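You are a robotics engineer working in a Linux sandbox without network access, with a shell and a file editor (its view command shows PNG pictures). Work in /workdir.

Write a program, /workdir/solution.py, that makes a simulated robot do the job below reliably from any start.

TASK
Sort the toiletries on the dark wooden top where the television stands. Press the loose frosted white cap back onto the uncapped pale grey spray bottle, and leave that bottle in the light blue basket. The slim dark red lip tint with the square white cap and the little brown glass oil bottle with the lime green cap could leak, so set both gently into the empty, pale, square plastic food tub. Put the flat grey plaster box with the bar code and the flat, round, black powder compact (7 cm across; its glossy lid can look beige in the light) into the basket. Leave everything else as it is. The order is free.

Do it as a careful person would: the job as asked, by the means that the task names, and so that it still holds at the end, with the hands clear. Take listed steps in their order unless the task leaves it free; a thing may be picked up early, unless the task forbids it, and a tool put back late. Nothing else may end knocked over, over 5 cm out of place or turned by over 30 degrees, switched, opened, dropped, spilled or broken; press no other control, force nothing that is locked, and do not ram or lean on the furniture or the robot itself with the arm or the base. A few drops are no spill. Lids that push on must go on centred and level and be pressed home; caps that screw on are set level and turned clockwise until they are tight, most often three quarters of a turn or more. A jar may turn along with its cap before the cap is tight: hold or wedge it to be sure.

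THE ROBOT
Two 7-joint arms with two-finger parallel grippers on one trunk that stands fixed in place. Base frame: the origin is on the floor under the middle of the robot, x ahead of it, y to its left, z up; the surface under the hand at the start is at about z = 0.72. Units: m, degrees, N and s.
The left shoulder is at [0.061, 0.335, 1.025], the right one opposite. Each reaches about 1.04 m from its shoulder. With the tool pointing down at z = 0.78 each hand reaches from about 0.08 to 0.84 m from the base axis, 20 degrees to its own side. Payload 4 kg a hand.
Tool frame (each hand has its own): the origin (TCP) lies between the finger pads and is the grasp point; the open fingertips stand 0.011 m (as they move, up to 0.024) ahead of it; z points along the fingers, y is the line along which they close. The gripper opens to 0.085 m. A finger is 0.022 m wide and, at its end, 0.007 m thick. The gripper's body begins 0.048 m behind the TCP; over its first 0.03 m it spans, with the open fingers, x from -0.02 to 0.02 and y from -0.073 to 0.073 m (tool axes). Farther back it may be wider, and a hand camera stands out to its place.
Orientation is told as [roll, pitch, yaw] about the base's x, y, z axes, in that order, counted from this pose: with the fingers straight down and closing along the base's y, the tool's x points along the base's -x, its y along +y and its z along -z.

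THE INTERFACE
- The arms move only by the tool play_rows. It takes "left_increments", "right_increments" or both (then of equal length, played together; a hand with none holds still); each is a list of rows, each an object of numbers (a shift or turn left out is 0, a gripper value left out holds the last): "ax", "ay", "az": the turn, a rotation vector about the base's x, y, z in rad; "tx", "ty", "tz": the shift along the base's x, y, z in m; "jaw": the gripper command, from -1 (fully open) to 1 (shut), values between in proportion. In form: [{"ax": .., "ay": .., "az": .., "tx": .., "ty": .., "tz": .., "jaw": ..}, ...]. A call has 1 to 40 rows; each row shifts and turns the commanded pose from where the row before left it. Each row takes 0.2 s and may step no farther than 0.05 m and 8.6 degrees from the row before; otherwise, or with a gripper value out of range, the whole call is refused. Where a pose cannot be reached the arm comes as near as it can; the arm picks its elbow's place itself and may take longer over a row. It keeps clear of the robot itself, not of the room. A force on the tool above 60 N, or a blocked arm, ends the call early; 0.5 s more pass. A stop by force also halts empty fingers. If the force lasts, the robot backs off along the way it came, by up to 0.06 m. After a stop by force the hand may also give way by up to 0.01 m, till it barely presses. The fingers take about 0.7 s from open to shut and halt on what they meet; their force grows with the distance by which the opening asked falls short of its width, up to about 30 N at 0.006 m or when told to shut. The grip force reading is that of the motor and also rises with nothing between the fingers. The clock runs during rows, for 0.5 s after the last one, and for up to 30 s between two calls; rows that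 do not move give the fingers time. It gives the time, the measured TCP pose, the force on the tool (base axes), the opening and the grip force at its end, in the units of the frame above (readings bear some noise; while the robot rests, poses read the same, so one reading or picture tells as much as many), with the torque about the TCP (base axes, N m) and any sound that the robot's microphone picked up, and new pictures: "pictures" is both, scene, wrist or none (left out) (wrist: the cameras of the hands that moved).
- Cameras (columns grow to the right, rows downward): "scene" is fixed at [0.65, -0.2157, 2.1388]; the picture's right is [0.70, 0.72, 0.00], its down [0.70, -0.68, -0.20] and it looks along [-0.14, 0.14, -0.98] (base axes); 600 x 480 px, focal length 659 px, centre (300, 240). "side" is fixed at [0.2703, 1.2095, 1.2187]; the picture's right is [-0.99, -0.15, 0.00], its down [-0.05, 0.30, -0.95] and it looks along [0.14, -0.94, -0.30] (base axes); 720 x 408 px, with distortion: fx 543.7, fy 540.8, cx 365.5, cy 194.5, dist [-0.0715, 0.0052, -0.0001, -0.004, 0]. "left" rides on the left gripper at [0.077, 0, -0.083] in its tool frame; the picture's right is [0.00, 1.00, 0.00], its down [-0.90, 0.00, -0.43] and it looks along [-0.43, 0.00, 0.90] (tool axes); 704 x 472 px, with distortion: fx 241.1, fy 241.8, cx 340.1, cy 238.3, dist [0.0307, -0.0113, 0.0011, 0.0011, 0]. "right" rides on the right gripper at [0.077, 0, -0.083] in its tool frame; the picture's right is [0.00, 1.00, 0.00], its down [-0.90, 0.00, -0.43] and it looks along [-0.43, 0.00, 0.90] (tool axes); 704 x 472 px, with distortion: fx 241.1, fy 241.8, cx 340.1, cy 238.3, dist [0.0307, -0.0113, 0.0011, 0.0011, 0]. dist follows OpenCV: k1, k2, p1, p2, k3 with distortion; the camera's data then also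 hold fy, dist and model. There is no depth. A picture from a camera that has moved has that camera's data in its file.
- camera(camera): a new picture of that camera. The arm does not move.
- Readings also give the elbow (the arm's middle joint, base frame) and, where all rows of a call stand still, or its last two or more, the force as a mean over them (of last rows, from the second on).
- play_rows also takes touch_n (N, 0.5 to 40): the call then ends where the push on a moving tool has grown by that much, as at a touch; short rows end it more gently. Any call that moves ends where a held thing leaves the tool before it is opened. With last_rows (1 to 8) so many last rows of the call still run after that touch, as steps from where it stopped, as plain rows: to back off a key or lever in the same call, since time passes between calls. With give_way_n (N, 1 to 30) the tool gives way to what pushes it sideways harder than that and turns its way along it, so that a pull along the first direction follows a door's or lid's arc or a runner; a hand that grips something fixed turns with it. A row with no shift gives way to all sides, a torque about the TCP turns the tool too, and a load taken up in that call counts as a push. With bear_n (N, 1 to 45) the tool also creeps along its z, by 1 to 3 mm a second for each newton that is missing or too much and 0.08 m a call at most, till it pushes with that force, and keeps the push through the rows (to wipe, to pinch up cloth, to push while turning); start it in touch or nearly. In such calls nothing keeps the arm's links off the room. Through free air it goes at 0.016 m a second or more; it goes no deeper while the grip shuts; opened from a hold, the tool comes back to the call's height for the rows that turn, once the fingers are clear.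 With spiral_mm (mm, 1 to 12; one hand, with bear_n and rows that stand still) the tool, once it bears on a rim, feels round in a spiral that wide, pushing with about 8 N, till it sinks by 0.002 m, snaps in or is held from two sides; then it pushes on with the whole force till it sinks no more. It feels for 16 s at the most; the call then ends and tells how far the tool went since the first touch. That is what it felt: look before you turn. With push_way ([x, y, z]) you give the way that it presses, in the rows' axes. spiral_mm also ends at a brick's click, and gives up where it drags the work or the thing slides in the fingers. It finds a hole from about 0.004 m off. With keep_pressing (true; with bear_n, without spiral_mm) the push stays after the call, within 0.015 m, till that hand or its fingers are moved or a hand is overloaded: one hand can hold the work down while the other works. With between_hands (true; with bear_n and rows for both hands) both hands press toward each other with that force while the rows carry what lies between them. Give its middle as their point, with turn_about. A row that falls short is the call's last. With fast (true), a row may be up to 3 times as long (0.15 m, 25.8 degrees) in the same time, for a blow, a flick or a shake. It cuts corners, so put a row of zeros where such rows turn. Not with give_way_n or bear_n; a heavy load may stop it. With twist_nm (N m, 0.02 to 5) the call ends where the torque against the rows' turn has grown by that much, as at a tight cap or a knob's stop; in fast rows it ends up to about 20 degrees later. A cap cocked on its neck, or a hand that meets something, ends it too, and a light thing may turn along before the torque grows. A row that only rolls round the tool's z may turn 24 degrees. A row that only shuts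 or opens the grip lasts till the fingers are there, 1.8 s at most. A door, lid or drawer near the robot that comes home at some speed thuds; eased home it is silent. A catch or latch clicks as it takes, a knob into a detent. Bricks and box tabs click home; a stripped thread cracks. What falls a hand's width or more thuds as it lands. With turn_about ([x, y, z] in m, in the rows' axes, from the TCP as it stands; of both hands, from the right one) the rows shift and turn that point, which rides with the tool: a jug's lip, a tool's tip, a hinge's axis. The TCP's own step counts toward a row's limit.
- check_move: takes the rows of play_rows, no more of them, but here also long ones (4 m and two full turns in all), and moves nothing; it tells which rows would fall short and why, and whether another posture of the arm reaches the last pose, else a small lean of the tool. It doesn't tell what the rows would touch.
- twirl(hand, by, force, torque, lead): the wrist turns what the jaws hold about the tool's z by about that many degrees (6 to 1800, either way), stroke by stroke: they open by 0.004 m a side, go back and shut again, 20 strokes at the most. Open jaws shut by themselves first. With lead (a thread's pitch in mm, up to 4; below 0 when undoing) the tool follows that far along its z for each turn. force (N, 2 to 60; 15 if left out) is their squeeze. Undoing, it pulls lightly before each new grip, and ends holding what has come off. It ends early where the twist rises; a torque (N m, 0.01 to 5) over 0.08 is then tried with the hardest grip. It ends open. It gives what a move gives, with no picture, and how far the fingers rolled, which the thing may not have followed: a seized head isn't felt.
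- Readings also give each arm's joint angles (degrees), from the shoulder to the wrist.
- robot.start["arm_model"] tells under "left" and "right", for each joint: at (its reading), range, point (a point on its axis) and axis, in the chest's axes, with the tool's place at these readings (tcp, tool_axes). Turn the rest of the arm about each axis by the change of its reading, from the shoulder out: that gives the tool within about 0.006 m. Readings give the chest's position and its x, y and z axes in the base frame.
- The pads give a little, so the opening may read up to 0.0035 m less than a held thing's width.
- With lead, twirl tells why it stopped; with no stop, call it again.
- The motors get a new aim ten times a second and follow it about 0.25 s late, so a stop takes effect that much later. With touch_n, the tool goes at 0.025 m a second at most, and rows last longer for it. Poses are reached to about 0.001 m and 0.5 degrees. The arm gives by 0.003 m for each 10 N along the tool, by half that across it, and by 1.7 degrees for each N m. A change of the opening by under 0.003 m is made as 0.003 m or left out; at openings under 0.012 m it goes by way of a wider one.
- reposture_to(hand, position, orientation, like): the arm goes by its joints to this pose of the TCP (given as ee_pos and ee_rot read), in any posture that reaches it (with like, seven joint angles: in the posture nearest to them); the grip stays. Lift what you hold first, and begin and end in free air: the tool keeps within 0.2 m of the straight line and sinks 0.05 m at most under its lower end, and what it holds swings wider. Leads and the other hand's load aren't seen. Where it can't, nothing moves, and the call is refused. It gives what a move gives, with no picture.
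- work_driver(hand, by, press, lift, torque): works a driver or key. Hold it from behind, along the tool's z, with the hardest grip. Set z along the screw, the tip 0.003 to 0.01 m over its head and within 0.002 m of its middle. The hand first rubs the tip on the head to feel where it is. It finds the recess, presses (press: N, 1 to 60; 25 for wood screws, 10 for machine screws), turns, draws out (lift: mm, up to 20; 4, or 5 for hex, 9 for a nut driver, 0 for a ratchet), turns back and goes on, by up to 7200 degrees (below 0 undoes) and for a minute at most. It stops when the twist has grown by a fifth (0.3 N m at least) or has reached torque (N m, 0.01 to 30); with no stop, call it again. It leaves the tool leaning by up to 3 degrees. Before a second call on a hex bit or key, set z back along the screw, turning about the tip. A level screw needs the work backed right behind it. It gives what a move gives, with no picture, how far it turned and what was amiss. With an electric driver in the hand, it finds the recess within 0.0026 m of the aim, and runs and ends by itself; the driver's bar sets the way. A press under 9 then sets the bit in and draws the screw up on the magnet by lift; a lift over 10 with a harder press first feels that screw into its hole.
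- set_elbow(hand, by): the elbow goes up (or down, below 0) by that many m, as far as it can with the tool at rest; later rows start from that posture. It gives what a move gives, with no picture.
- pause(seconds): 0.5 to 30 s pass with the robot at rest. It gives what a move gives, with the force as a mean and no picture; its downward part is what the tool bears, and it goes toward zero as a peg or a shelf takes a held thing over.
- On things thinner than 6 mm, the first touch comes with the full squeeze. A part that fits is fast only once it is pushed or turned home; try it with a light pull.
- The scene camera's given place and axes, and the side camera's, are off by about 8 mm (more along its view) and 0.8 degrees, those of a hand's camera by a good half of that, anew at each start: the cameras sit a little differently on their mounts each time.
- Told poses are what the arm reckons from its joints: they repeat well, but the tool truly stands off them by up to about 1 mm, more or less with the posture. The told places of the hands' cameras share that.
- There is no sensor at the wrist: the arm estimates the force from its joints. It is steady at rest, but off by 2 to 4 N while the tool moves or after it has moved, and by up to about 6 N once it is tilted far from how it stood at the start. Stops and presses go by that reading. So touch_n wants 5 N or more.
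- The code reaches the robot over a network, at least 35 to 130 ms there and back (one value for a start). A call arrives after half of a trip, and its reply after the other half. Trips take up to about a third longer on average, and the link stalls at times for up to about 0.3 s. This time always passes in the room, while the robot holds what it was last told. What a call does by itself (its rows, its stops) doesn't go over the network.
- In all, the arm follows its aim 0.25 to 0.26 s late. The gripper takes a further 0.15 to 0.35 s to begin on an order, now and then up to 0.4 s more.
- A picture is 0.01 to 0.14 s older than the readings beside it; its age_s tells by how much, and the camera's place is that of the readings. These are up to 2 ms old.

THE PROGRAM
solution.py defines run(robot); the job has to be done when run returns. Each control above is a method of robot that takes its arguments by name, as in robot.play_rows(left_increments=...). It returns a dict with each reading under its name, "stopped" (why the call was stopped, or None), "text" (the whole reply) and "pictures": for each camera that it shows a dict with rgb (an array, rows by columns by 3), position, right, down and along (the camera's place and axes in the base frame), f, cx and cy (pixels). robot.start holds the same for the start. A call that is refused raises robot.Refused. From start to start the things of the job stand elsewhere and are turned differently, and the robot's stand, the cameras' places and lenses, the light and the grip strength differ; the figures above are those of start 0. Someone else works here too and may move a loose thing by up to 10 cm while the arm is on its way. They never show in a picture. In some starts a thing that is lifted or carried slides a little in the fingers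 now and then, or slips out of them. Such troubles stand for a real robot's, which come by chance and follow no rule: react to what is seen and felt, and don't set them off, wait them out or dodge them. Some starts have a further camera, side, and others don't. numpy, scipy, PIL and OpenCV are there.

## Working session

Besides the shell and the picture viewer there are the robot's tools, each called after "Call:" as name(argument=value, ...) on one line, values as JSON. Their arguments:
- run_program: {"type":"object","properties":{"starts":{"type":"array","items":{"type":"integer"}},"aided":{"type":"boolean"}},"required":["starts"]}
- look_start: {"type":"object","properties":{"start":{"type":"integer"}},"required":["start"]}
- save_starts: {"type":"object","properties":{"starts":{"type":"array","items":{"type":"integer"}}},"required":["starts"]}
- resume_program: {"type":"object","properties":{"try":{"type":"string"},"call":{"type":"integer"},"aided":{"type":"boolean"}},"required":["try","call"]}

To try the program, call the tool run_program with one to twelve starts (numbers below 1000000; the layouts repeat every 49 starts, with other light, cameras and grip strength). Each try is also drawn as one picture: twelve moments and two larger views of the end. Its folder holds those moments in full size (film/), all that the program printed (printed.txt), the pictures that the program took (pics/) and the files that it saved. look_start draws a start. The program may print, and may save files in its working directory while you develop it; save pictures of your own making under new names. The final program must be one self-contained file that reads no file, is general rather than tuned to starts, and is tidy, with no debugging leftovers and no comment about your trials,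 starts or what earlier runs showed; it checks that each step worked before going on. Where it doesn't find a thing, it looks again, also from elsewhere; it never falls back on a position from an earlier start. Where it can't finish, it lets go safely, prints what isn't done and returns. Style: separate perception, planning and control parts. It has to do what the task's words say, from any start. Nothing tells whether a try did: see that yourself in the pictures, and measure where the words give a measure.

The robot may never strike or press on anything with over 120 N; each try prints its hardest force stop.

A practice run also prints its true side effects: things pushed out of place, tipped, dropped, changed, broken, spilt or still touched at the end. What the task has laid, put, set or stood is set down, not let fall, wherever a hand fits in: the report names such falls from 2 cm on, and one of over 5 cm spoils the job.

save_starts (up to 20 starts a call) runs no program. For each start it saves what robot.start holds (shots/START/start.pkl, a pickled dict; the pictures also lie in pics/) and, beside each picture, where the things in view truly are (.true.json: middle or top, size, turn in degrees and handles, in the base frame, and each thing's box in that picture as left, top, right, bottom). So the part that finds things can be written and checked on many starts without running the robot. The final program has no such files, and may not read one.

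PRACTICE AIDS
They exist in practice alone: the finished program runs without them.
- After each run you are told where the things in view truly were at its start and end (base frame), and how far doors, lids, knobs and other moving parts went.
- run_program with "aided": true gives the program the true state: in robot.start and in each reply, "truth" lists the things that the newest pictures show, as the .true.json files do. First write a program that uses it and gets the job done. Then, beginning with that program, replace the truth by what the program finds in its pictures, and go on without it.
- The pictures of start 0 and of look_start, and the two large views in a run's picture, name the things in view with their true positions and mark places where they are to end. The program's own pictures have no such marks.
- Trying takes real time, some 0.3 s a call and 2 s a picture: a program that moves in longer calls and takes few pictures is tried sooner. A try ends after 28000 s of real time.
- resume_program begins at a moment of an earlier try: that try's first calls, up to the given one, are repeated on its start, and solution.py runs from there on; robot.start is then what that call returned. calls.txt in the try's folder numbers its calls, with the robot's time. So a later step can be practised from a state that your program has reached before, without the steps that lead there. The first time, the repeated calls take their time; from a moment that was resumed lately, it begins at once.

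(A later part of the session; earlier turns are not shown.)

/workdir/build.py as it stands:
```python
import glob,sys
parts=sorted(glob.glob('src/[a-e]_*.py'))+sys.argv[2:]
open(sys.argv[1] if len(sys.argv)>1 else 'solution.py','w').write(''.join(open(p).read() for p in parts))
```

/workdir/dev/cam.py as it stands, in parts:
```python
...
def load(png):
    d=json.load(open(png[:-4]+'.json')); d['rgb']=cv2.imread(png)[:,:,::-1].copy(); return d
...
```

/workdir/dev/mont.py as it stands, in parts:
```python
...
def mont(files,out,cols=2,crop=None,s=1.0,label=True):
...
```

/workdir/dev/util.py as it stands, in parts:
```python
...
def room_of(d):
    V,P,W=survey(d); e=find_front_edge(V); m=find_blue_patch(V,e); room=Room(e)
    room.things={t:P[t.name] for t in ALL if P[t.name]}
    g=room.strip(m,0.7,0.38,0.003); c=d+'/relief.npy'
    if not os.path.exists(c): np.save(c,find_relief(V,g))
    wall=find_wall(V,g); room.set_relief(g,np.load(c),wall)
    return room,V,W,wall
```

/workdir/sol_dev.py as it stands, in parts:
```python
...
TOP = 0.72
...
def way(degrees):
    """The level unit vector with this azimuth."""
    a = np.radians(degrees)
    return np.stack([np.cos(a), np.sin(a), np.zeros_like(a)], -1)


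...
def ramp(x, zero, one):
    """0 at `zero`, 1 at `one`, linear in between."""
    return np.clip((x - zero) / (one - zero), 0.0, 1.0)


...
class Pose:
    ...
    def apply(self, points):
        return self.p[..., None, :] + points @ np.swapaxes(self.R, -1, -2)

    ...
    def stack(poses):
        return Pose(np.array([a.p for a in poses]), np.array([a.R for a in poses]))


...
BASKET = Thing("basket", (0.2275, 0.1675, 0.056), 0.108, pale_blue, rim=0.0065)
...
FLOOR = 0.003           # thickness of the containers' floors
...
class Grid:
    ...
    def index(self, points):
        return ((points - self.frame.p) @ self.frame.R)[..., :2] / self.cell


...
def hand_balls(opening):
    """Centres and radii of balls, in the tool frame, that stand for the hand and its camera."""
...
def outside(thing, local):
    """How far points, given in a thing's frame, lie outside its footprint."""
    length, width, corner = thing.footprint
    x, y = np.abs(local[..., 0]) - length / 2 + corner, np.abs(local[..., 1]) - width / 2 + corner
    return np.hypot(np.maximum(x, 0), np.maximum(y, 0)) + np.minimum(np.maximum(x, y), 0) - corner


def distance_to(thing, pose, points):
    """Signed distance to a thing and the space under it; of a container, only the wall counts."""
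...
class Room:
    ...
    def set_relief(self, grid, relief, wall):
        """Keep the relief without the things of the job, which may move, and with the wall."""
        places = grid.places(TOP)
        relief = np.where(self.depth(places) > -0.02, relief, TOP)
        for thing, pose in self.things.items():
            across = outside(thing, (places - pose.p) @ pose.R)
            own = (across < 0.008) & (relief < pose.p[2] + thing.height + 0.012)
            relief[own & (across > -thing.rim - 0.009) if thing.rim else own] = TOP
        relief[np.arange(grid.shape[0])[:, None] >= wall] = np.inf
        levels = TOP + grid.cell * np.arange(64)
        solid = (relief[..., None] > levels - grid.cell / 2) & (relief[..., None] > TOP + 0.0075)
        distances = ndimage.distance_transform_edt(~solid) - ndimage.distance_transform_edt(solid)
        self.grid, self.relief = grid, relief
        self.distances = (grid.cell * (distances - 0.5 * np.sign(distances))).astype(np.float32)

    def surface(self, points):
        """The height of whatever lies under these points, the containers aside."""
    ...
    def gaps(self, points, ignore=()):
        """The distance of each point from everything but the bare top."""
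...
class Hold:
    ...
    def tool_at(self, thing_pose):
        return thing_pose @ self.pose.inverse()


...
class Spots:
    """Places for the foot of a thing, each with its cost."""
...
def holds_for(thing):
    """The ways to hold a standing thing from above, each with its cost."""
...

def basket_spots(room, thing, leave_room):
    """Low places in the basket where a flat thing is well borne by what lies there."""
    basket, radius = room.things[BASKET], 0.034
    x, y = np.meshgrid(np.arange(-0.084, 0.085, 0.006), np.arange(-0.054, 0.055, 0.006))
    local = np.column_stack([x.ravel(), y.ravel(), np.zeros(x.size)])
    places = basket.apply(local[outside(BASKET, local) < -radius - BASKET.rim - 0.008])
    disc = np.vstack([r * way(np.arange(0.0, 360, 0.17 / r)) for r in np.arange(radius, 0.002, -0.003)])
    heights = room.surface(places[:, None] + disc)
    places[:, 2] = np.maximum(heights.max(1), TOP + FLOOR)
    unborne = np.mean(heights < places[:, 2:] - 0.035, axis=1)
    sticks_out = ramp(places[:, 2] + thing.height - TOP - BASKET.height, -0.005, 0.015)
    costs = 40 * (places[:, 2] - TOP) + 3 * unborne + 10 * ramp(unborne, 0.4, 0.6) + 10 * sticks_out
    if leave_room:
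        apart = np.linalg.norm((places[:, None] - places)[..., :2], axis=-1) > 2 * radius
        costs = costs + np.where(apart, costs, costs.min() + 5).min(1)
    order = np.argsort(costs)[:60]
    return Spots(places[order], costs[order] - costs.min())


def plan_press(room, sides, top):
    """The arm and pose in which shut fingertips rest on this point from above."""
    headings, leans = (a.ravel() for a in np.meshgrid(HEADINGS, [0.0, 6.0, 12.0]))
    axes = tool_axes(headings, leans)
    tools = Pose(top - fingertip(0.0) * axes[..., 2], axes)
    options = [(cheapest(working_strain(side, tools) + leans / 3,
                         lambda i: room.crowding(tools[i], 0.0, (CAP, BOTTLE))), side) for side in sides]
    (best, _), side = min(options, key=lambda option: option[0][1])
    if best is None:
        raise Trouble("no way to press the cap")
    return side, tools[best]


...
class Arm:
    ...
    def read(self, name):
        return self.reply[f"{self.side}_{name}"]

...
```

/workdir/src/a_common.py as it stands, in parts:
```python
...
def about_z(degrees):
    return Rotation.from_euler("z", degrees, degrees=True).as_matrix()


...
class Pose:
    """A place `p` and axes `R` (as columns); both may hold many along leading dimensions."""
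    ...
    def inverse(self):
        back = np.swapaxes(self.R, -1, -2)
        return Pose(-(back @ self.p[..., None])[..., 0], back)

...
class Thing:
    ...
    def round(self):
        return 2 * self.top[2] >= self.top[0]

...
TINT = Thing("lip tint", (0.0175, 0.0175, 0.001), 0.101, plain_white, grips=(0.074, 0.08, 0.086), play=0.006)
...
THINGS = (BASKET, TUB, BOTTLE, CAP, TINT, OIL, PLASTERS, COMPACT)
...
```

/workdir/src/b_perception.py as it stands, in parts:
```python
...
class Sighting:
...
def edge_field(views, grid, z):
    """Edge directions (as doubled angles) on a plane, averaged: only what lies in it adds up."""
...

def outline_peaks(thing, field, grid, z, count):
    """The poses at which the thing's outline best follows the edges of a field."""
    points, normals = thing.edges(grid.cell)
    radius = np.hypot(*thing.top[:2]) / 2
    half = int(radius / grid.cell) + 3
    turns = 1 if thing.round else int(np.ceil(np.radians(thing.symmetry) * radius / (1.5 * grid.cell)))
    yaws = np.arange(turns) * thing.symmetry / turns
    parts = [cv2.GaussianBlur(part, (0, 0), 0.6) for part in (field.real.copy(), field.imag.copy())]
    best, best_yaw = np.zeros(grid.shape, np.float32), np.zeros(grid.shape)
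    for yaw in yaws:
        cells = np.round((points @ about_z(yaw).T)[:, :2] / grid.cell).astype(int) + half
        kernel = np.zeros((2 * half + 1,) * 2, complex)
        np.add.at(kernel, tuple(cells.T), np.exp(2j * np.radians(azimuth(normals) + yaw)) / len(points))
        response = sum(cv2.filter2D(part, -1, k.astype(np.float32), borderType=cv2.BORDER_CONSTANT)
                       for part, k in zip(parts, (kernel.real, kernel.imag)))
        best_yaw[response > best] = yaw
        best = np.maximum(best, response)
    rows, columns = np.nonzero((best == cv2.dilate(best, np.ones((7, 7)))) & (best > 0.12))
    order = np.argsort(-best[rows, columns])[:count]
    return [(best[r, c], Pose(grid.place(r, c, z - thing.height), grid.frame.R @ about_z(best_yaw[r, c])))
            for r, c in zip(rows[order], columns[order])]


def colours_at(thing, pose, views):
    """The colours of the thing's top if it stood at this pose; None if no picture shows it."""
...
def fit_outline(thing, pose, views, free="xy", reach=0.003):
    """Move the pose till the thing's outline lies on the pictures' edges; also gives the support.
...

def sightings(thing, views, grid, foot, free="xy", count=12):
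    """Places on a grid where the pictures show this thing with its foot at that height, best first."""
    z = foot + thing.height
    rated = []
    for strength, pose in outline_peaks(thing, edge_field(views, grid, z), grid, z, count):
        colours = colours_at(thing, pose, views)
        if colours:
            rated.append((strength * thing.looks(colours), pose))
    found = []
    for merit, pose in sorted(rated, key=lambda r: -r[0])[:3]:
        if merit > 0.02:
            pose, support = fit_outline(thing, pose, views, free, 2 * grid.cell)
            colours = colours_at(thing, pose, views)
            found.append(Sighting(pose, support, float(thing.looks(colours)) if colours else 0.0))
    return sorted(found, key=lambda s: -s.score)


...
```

View /workdir/start0/pics/000_right.png

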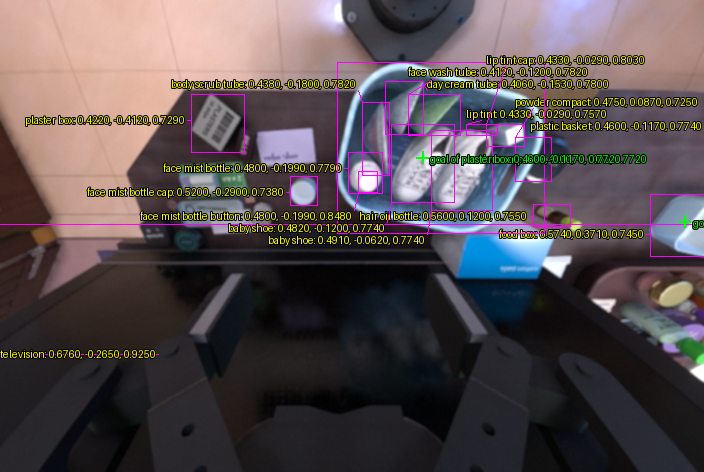

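View /workdir/start0/pics/000_side.png

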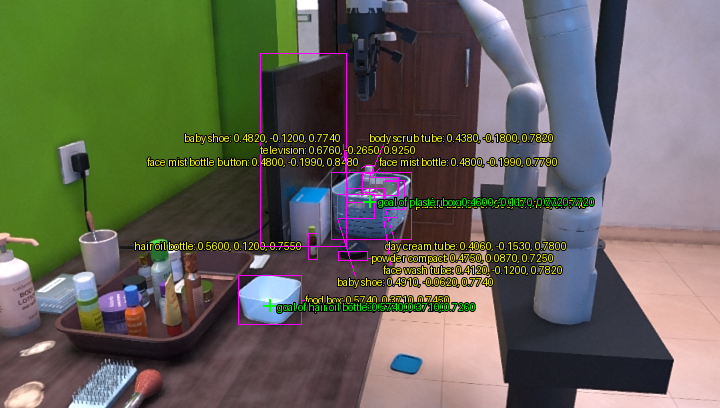

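```bash
cd /workdir && python build.py sol_dev.py && cat > dev/relief_show.py <<'E'
from dev.util import *
ims=[]
for d in sys.argv[1:]:
    room,V,W,wall=room_of(d); g=room.grid
    raw=np.load(d+'/relief.npy')
    x,y=np.meshgrid(np.arange(0.36,0.62,0.001),np.arange(-0.48,0.04,0.001),indexing='ij')
    P=W.apply(np.stack([x,y,0*x],-1))
    for R in (raw,room.relief):
        h=ndimage.map_coordinates(R,np.moveaxis(g.index(P),-1,0),order=0,mode='nearest')
        ims.append(cv2.resize(cv2.applyColorMap(np.uint8(np.clip((h-0.72)/0.14,0,1)*255),cv2.COLORMAP_TURBO)[::-1,::-1],None,fx=1.4,fy=1.4,interpolation=0))
mont(ims,'pics/relief.png',2)
E
python -m dev.relief_show runs/013_start1 runs/013_start4 runs/013_start12
```

```text
(no output)
```

View /workdir/pics/relief.png

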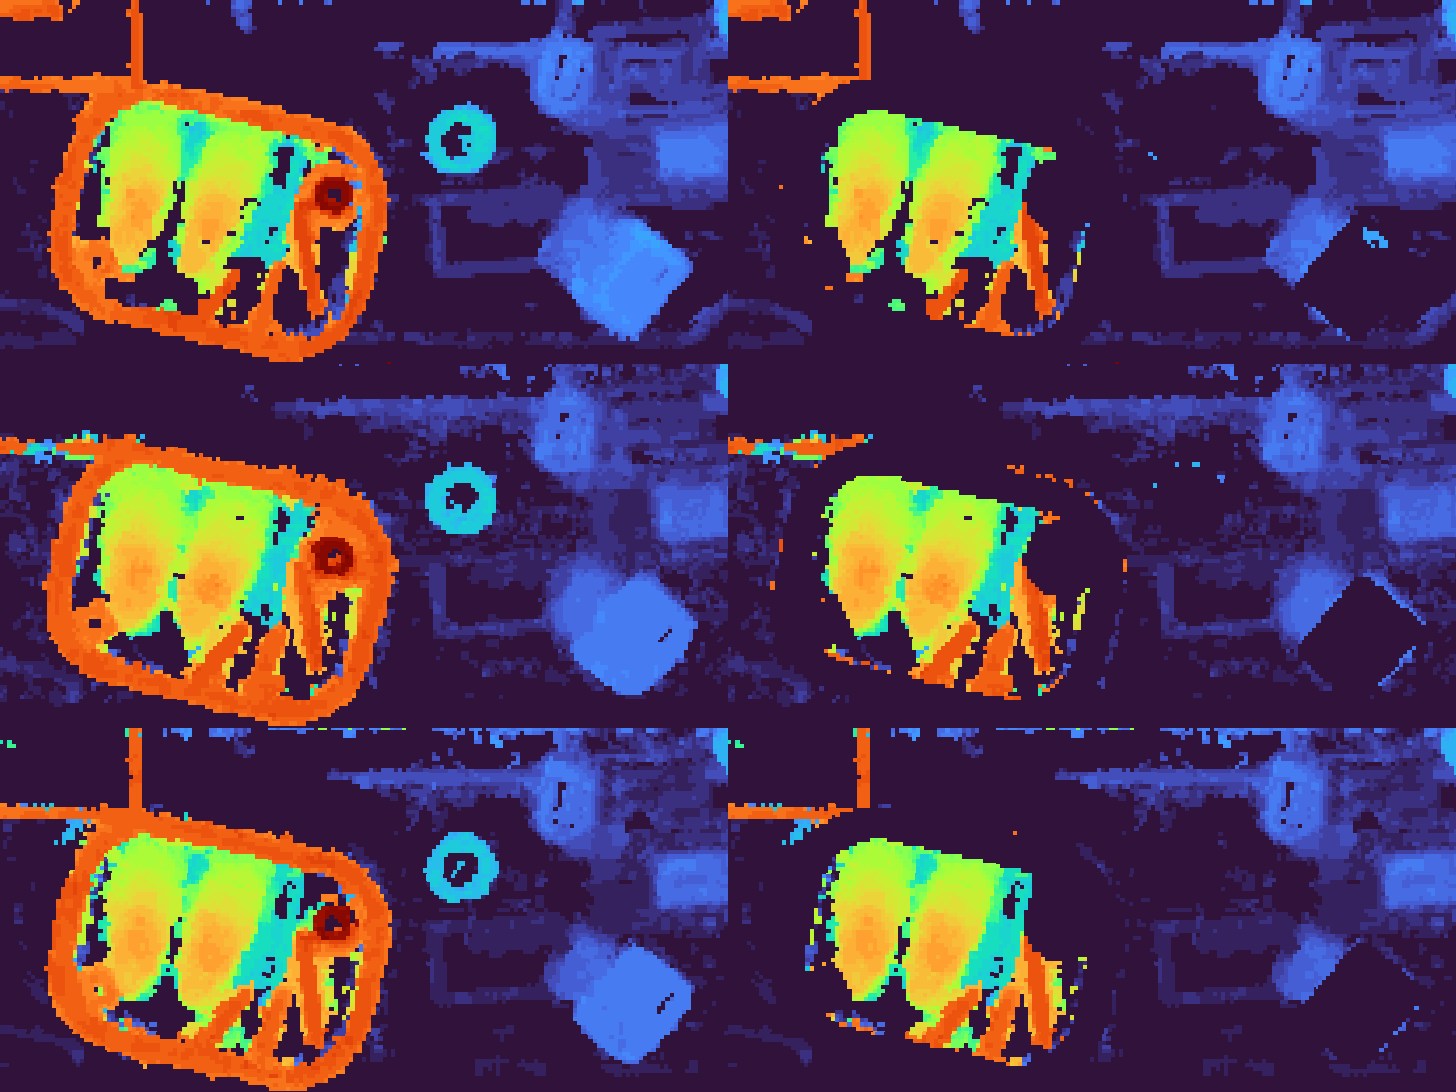

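```bash
cd /workdir && ls runs/011_start0 runs/013_start1; cut -c1-200 runs/011_start0/printed.txt | head -70; sed -n '/^def T(/,$p' runs/011_start0/solution.py 2>/dev/null | head -120
```

```text
runs/011_start0:
calls.txt
film
film.png
pics
printed.txt
solution.py

runs/013_start1:
H.npy
calib.pkl
calls.txt
film
film.png
log.pkl
pics
printed.txt
relief.npy
solution.py
right 17 17
[-18, 7, -7, 126, 20, 39, -65] [-19, 39, 64] [0.4, -0.3, -0.2] 
[-32, 10, -22, 123, 7, 33, -7] [0, 33, 0] [0.3, 0.1, -0.4] 
[-94, 25, -79, 140, -9, 15, 63] [62, 34, -119] [-0.6, -0.3, 0.3] 
[69, 18, 47, 130, 39, 19, -86] [-61, 31, 109] [-0.3, 0.2, 0.0] 
[32, 1, 9, 132, -1, 31, 2] [0, 31, 0] [-0.1, -0.4, -0.9] 
[12, 19, -6, 110, -13, 42, 56] [16, 42, -58] [0.2, 0.8, 0.0] 
[108, 27, 62, 126, -3, 17, -43] [-59, 31, 104] [-0.1, -0.0, -0.3] 
[-33, 28, -32, 135, -51, -4, 80] [102, 12, -129] [0.5, -0.1, -0.9] 
[52, 32, 47, 130, -66, 15, 37] [-58, 13, 85] [-0.2, -0.0, 0.4] 
   X ['right hand out of reach, approached as far as the arm can: row 3 (row 3: joint 4 at its end (1 is at the shoulder); short by 0.011 m and 0.0 degrees)']
SHORT
def T(r,n):
    for t in r['truth']:
        if t['name']==n: return t
def run(robot):
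    st=dict(robot.start); arms={h:Arm(robot,h,st) for h in('left','right')}
    for A in arms.values(): A.show=lambda t:None
    b=T(st,'plastic basket'); a=np.radians(b['yaw']+103); n=np.array([np.cos(a),np.sin(a),0]); e=np.array([-n[1],n[0],0])
    W=lambda x,y,z:np.r_[b['centre'][:2],z]+n*(x-0.46)+e*(y+0.117)
    def view(A,c,dh,lean):
        az=np.degrees(np.arctan2(*(c-A.S)[1::-1]))
        for k in range(12):
            R=tool(az+dh*(1-k/12),lean+3*k); p=c-R@[0.077,0,-0.083]
            r,j5,j6,j7=A.posture(p,R)
            if r<0.715 and j6>12: return p,R
    jobs={'left':[],'right':[]}
    for i,y in enumerate(np.arange(-0.5,0.5,0.08)):
        c=W(0.40+0.08*(i%2),y,1.03)
        h=min(arms,key=lambda h:abs(np.linalg.norm((c-arms[h].S)[:2])-0.45))
        jobs[h].append(view(arms[h],c,[-35,0,35][i%3],[15,33][i//2%2]))
    for k,(x,y,z) in enumerate([(0.52,-0.29,0.94),(0.43,-0.41,0.93),(0.47,-0.2,1.0),(0.49,-0.1,0.99),(0.44,-0.03,0.98),(0.53,0.13,0.96)]+[(*(np.array([n,e])@(np.array(T(st,m)['centre'])-W(0,0,0))),0.95) for m in('food box','powder compact') if T(st,m)]):
        for dx,dy,dh in((-0.03,-0.02,20),(0,0.025,-20)):
            c=W(x+dx,y+dy,z+0.02*(k in(2,3,4)))
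            h=min(arms,key=lambda h:abs(np.linalg.norm((c-arms[h].S)[:2])-0.45))
            jobs[h].append(view(arms[h],c,dh,22))
    for h in('right','left'):
        A=arms[h]; J=[j for j in jobs[h] if j]; print(h,len(jobs[h]),len(J))
        sg=1 if h=='left' else -1
        home=A.p.copy(); home[2]=1.08
        A.go(home,tool(np.degrees(np.arctan2(*(home-A.S)[1::-1])),10)); A.sync()
        for p,R in J:
            if np.linalg.norm(p-A.cp)>0.12 and min(p[2],A.cp[2])<0.9: A.go([*A.cp[:2],0.92]); A.go([*p[:2],0.92],R)
            r=A.go(p,R,rest=1,pictures='wrist')
            print(np.round(A.q).astype(int).tolist(),np.round(A.posture(p,R)[1:]).astype(int).tolist(),np.round((A.p-p)*1000,1).tolist(),r['stopped'] or '')
        A.go([*A.cp[:2],0.95]); A.go([0.33,sg*0.33-(0.0 if abs(a)<0.1 else 0.08*sg),1.1],tool(0,0))
    robot.camera(camera='scene')
```

```bash
cd /workdir && sed -n '/^def T(/,$p' runs/010_start0/solution.py | head -80; cut -c1-170 runs/010_start0/printed.txt | tail -60
```

```text
def T(r,n):
    for t in r['truth']:
        if t['name']==n: return t
    return dict(centre=[0,0,0],tilt=-1)
def run(robot):
    st=dict(robot.start); A=Arm(robot,'right',st); L=Arm(robot,'left',st)
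    A.show=L.show=lambda t:None
    global extra
    extra=lambda r:None
    def go(*a,**k):
        r=A.go(*a,**k)
        if r['stopped']: print(r['stopped']); raise SystemExit
        return r
    L.go([0.35,0.3,1.1],tool(-60))
    R=tool(-103)
    A.go([0.45,-0.30,1.0],R,w=0.06)
    A.go([0.52,-0.29,0.86],R,rest=2); A.sync(); A.go([0.52,-0.29,0.86],R)
    A.go([0.52,-0.29,0.760],R,step=0.02)
    A.grip(0.033)
    go([0.52,-0.29,0.915],R,step=0.02)
    for dx,dy in [(0,0),(1,0),(-2,0),(0,2),(0,-2),(3,0),(0,3),(0,-4),(4,0)]:
        r=go([0.48,-0.199,0.905],R,rest=1,pictures='wrist'); g=(r['right_opening'],r['right_finger_force'])
        c=np.array(T(r,'face mist bottle cap')['centre']); b=np.array(T(r,'face mist bottle button')['centre'])
        p=A.cp+np.r_[b[:2]-c[:2],0]+(R[:,0]*dx+R[:,1]*dy)*0.001
        go(p,R)
        r=A.go([p[0],p[1],0.855],R,step=0.003,touch_n=5,pictures='wrist'); f=lambda r:(T(r,'face mist bottle cap')['centre'],T(r,'face mist bottle cap')['tilt'],T(r,'face mist bottle button')['centre'][:2])
        s='%d %d %s z %.4f o %.4f %s'%(dx,dy,g,A.p[2],r['right_opening'],f(r))
        A.grip(0.044); r=A.play([{}]*3,pictures='wrist'); print(s,'open',f(r))
        c=np.array(T(r,'face mist bottle cap')['centre'])
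        go(A.cp+[0,0,0.03],R,w=0.055); A.sync()
        go([c[0],c[1],0.9],R); go(c+[0,0,0.022],R,step=0.01); A.grip(0.033); go([c[0],c[1],0.905],R,step=0.01)
0 0 (0.0365, 12.7) z 0.8664 o 0.0389 ([0.481, -0.199, 0.844], 0, [0.481, -0.199]) open ([0.481, -0.199, 0.844], 0, [0.48, -0.199])
1 0 (0.0389, 23.3) z 0.8742 o 0.0389 ([0.479, -0.2, 0.853], 0, [0.481, -0.199]) open ([0.481, -0.199, 0.844], 0, [0.48, -0.199])
-2 0 (0.0384, 17.2) z 0.8744 o 0.0384 ([0.48, -0.198, 0.853], 0, [0.481, -0.199]) open ([0.479, -0.195, 0.847], 14, [0.48, -0.199])
0 2 (0.0384, 18.1) z 0.8775 o 0.0384 ([0.478, -0.199, 0.856], 10, [0.48, -0.199]) open ([0.48, -0.199, 0.844], 0, [0.48, -0.199])
0 -2 (0.0384, 18.1) z 0.8749 o 0.0384 ([0.482, -0.199, 0.853], 0, [0.48, -0.199]) open ([0.484, -0.199, 0.852], 5, [0.48, -0.199])
3 0 (0.0384, 23.5) z 0.8824 o 0.0384 ([0.48, -0.202, 0.853], 1, [0.48, -0.199]) open ([0.478, -0.202, 0.847], 14, [0.48, -0.199])
0 3 (0.0384, 22.9) z 0.8774 o 0.0384 ([0.477, -0.199, 0.857], 13, [0.48, -0.199]) open ([0.479, -0.199, 0.844], 0, [0.48, -0.199])
0 -4 (0.0391, 23.1) z 0.8744 o 0.0389 ([0.484, -0.2, 0.853], 1, [0.48, -0.199]) open ([0.485, -0.201, 0.852], 5, [0.48, -0.199])
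4 0 (0.0389, 22.7) z 0.8825 o 0.0389 ([0.478, -0.203, 0.853], 2, [0.479, -0.199]) open ([0.479, -0.199, 0.844], 0, [0.479, -0.199])
```

```bash
cd /workdir && python - <<'E'
import re
def sub(f,a,b,n=1):
    s=open(f).read(); assert s.count(a)>=1,(f,a); open(f,'w').write(s.replace(a,b) if n==0 else s.replace(a,b,n))
B='src/b_perception.py'; C='src/c_planning.py'
# perception: restrict the search, follow a known thing
sub(B,'def outline_peaks(thing, field, grid, z, count):','def outline_peaks(thing, field, grid, z, count, within):')
sub(B,'& (best > 0.12))','& (best > 0.12) & within)')
sub(B,'''def sightings(thing, views, grid, foot, free="xy", count=12):
    """Places on a grid where the pictures show this thing with its foot at that height, best first."""
    z = foot + thing.height
    rated = []
    for strength, pose in outline_peaks(thing, edge_field(views, grid, z), grid, z, count):
''','''def examine(thing, pose, views, free="xy", reach=0.003):
    """What the pictures say of a thing that is thought to stand at about this pose."""
    pose, support = fit_outline(thing, pose, views, free, reach)
    colours = colours_at(thing, pose, views)
    return Sighting(pose, support, float(thing.looks(colours)) if colours else 0.0)


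def sightings(thing, views, grid, foot, within=True):
    """Places on a grid where the pictures show this thing with its foot at that height, best first."""
    z = foot + thing.height
    rated = []
    for strength, pose in outline_peaks(thing, edge_field(views, grid, z), grid, z, 12, within):
''')
sub(B,'''    found = []
    for merit, pose in sorted(rated, key=lambda r: -r[0])[:3]:
        if merit > 0.02:
            pose, support = fit_outline(thing, pose, views, free, 2 * grid.cell)
            colours = colours_at(thing, pose, views)
            found.append(Sighting(pose, support, float(thing.looks(colours)) if colours else 0.0))
    return sorted(found, key=lambda s: -s.score)
''','''    found = [examine(thing, pose, views) for merit, pose in sorted(rated, key=lambda r: -r[0])[:3] if merit > 0.02]
    return sorted(found, key=lambda s: -s.score)
''')
# planning: slivers
sub(C,'''        for thing, pose in self.things.items():
            across = outside(thing, (places - pose.p) @ pose.R)
            own = (across < 0.008) & (relief < pose.p[2] + thing.height + 0.012)
            relief[own & (across > -thing.rim - 0.009) if thing.rim else own] = TOP
''','''        taken_out = np.zeros(grid.shape, bool)
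        for thing, pose in self.things.items():
            across = outside(thing, (places - pose.p) @ pose.R)
            own = (across < 0.008) & (relief < pose.p[2] + thing.height + 0.015)
            taken_out |= own & (across > -thing.rim - 0.009) if thing.rim else own
        relief[taken_out] = TOP
        relief = np.where(ndimage.maximum_filter(taken_out, 7), ndimage.grey_opening(relief, 3), relief)
''')
s=open(C).read()
i=s.index('def basket_spots'); j=s.index('def plan_press')
s=s[:i]+'''def basket_spots(room, thing, leave_room):
    """Low places in the basket where a flat thing is well borne by what lies there."""
    basket, radius = room.things[BASKET], max(thing.top[:2]) / 2
    x, y = np.meshgrid(np.arange(-0.084, 0.085, 0.004), np.arange(-0.052, 0.053, 0.004))
    local = np.column_stack([x.ravel(), y.ravel(), np.zeros(x.size)])
    places = basket.apply(local[outside(BASKET, local) < -thing.top[1] / 2 - BASKET.rim - 0.008])
    disc = np.vstack([r * way(np.arange(0.0, 360, 0.17 / r)) for r in np.arange(radius, 0.002, -0.003)])
    heights = room.surface(places[:, None] + disc)
    places[:, 2] = np.maximum(np.percentile(heights, 99, axis=1), TOP + FLOOR)
    unborne = np.mean(heights < places[:, 2:] - 0.04, axis=1)
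    costs = 150 * (places[:, 2] - TOP) + 100 * np.median(heights - TOP, 1) + 10 * ramp(unborne, 0.35, 0.6)
    if leave_room:
        apart = np.linalg.norm((places[:, None] - places)[..., :2], axis=-1) > 2 * radius
        costs = costs + np.where(apart, costs, costs.min() + 5).min(1)
    order = np.argsort(costs)[:120]
    return Spots(places[order], costs[order] - costs.min())


'''+s[j:]
open(C,'w').write(s)
E
python build.py sol_dev.py && python -m dev.plan_test runs/013_*
```

```text
runs/013_start1 wall [[0.624, -0.556], [0.624, 0.107]]
  cap            r w38 z0.760 h -69 l-10 s0.1 [13 26] -> h -69 l-10 s0.0 [16 38] [ 0.48  -0.199  0.825] lift 0.165 t 0.1 0.0
  oil bottle     l w21 z0.782 h 100 l-20 s0.3 [24 29] -> h  59 l-20 s0.0 [ 6 38] [0.54  0.421 0.723] lift 0.074 t 0.2 0.0
  lip tint       l w17 z0.833 h -65 l  8 s0.1 [ 1 43] -> h  70 l  8 s0.0 [14 42] [0.576 0.433 0.723] lift 0.127 t 0.1 0.1
  powder compact l w67 z0.740 h  59 l  8 s0.2 [21 26] -> h  29 l  8 s0.0 [ 9 32] [ 0.5   -0.069  0.819] lift 0.135 t 0.4 0.0
  plaster box    r w60 z0.743 h  50 l-20 s0.1 [13 33] -> h  90 l-20 s0.0 [10 33] [ 0.481 -0.134  0.819] lift 0.168 t 0.4 0.0
runs/013_start12 wall [[0.619, -0.639], [0.626, 0.126]]
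  cap            l w38 z0.760 h -69 l-10 s0.0 [17 24] -> h -69 l-10 s0.0 [16 40] [ 0.48  -0.199  0.825] lift 0.165 t 0.1 0.0
  oil bottle     l w21 z0.774 h 119 l-20 s0.0 [28 34] -> h -59 l-20 s0.6 [ 5 39] [0.508 0.354 0.723] lift 0.076 t 0.1 0.1
  lip tint       l w17 z0.830 h 115 l 38 s1.4 [ 1 24] -> h 100 l 38 s0.2 [19 40] [0.52  0.39  0.723] lift 0.128 t 0.0 0.0
  powder compact l w67 z0.740 h   0 l-10 s0.0 [50 32] -> h  50 l-10 s0.0 [11 36] [ 0.486 -0.057  0.819] lift 0.135 t 0.6 0.0
  plaster box    l w60 z0.743 h  50 l-20 s0.1 [23 34] -> h 110 l-20 s0.0 [ 7 32] [ 0.484 -0.139  0.816] lift 0.168 t 0.7 0.0
runs/013_start14 wall [[0.627, -0.785], [0.635, 0.106]]
  cap            l w38 z0.760 h  65 l 16 s0.0 [25 27] -> h -54 l 16 s0.0 [18 27] [ 0.48  -0.199  0.825] lift 0.161 t 0.1 0.0
  oil bottle     l w21 z0.781 h -14 l 31 s0.1 [21 30] -> h  75 l 31 s0.1 [ 5 40] [0.457 0.285 0.723] lift 0.076 t 0.1 0.0
  lip tint       l w17 z0.833 h -64 l 16 s0.1 [ 1 40] -> h  35 l 16 s0.4 [16 80] [0.47  0.249 0.723] lift 0.127 t 0.1 0.0
  powder compact l w67 z0.739 h  25 l 31 s0.8 [13  9] -> h -64 l 31 s0.3 [ 9 34] [ 0.491 -0.071  0.819] lift 0.150 t 0.2 0.0
  plaster box    l w60 z0.742 h  49 l  0 s0.0 [13 44] -> h -74 l  0 s0.0 [ 6 25] [ 0.484 -0.139  0.816] lift 0.166 t 0.6 0.1
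runs/013_start35 wall [[0.621, -0.723], [0.621, -0.051]]
  cap            r w38 z0.760 h  59 l 16 s0.0 [16 24] -> h -50 l 16 s0.0 [18 27] [ 0.48  -0.199  0.825] lift 0.161 t 0.0 0.0
  oil bottle     l w21 z0.782 h -19 l 16 s0.0 [20 28] -> h -40 l 16 s0.1 [ 6 52] [0.442 0.407 0.723] lift 0.075 t 0.1 0.0
  lip tint       l w17 z0.833 h -65 l  8 s0.0 [ 1 43] -> h   0 l  8 s0.0 [15 80] [0.436 0.445 0.723] lift 0.127 t 0.1 0.0
  powder compact l w67 z0.740 h  40 l 24 s0.0 [58 45] -> h   0 l 24 s0.1 [ 8 33] [ 0.503 -0.074  0.816] lift 0.137 t 0.2 0.0
  plaster box    r w60 z0.742 h  50 l  8 s0.1 [15 46] -> h  80 l  8 s0.0 [ 5 26] [ 0.484 -0.139  0.816] lift 0.168 t 0.6 0.0
runs/013_start4 wall [[0.618, -0.785], [0.626, 0.112]]
  cap            l w38 z0.760 h -45 l  8 s0.0 [19 19] -> h -54 l  8 s0.0 [18 26] [ 0.48  -0.199  0.825] lift 0.165 t 0.1 0.0
  oil bottle     l w21 z0.781 h -14 l 31 s0.1 [19 21] -> h  75 l 31 s0.1 [ 5 39] [0.474 0.245 0.723] lift 0.076 t 0.1 0.0
  lip tint       l w17 z0.832 h 115 l 31 s0.6 [ 1 28] -> h  14 l 31 s0.2 [21 61] [0.511 0.239 0.723] lift 0.128 t 0.1 0.0
  powder compact l w67 z0.740 h  55 l  8 s0.0 [14 28] -> h  14 l  8 s0.0 [10 23] [ 0.503 -0.074  0.821] lift 0.137 t 0.3 0.0
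  plaster box    l w60 z0.742 h  49 l  0 s0.0 [11 45] -> h -45 l  0 s0.0 [ 9 41] [ 0.438 -0.054  0.819] lift 0.166 t 0.6 0.1
runs/013_start41 wall [[0.624, -0.8], [0.624, 0.103]]
  cap            l w38 z0.760 h  65 l 16 s0.0 [26 27] -> h -54 l 16 s0.0 [19 26] [ 0.481 -0.198  0.825] lift 0.161 t 0.1 0.1
  oil bottle     l w21 z0.779 h -14 l 38 s0.4 [22 34] -> h  45 l 38 s1.0 [ 6 33] [0.429 0.437 0.723] lift 0.075 t 0.0 0.0
  lip tint       l w17 z0.830 h 115 l 38 s0.7 [ 1 22] -> h  65 l 38 s0.6 [27 82] [0.424 0.399 0.723] lift 0.128 t 0.0 0.0
  powder compact l w67 z0.740 h  65 l 16 s0.0 [51 55] -> h  14 l 16 s0.0 [ 9 28] [ 0.503 -0.074  0.819] lift 0.135 t 0.3 0.0
  plaster box    l w60 z0.742 h  49 l  0 s0.0 [22 43] -> h -74 l  0 s0.0 [ 6 24] [ 0.484 -0.139  0.816] lift 0.166 t 0.8 0.1
```

```bash
cd /workdir && ls -la src && grep -n "taken_out\|def examine" src/*.py | head && cat > /tmp/t.py <<'E'
from dev.util import *
for d in ['runs/013_start1','runs/013_start4']:
    room,V,W,wall=room_of(d); pose=room.things[TINT]
    for hold,c in holds_for(TINT):
        if c in (0,0.35,0.7):
            for k in range(4):
                t=hold.tool_at(pose@Pose(np.zeros(3),about_z(90*k)))
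                cs,r=hand_balls(round(hold.wide,3)); P=t.apply(cs[cs[:,2]>-0.035])
                print(c,round((W.inverse()@t).yaw),'relief %.1f'%(1000*room.gaps(P,THINGS).min()),'basket %.1f'%(1000*distance_to(BASKET,room.things[BASKET],P).min()))
E
cp /tmp/t.py dev/tmp.py; python -m dev.tmp
```

```text
total 68
drwxr-xr-x 2 agent agent  4096 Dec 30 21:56 .
drwxr-xr-x 8 agent agent  4096 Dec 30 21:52 ..
-rw-r--r-- 1 agent agent  8730 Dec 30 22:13 a_common.py
-rw-r--r-- 1 agent agent 23980 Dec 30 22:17 b_perception.py
-rw-r--r-- 1 agent agent 20380 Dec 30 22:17 c_planning.py
-rw-r--r-- 1 agent agent  2430 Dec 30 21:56 d_control.py
src/b_perception.py:358:def examine(thing, pose, views, free="xy", reach=0.003):
src/c_planning.py:106:        taken_out = np.zeros(grid.shape, bool)
src/c_planning.py:110:            taken_out |= own & (across > -thing.rim - 0.009) if thing.rim else own
src/c_planning.py:111:        relief[taken_out] = TOP
src/c_planning.py:112:        relief = np.where(ndimage.maximum_filter(taken_out, 7), ndimage.grey_opening(relief, 3), relief)
0.0 -65 relief 4.1 basket -1.1
0.0 25 relief -6.2 basket -5.4
0.0 115 relief 4.1 basket -1.1
0.0 -155 relief -6.2 basket -5.4
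0.35 -65 relief 5.9 basket -0.1
0.35 25 relief -5.1 basket -5.0
0.35 115 relief 5.9 basket -0.1
0.35 -155 relief -5.1 basket -5.0
0.7 -65 relief 5.9 basket 0.8
0.7 25 relief -4.3 basket -4.4
0.7 115 relief 5.9 basket 0.8
0.7 -155 relief -4.3 basket -4.4
0.0 -65 relief 4.9 basket -0.8
0.0 25 relief -6.3 basket -5.6
0.0 115 relief 4.9 basket -0.8
0.0 -155 relief -6.3 basket -5.6
0.35 -65 relief 4.9 basket 0.2
0.35 25 relief -5.2 basket -4.8
0.35 115 relief 4.9 basket 0.2
0.35 -155 relief -5.2 basket -4.8
0.7 -65 relief 4.9 basket 1.1
0.7 25 relief -4.3 basket -4.6
0.7 115 relief 4.9 basket 1.1
0.7 -155 relief -4.3 basket -4.6
```

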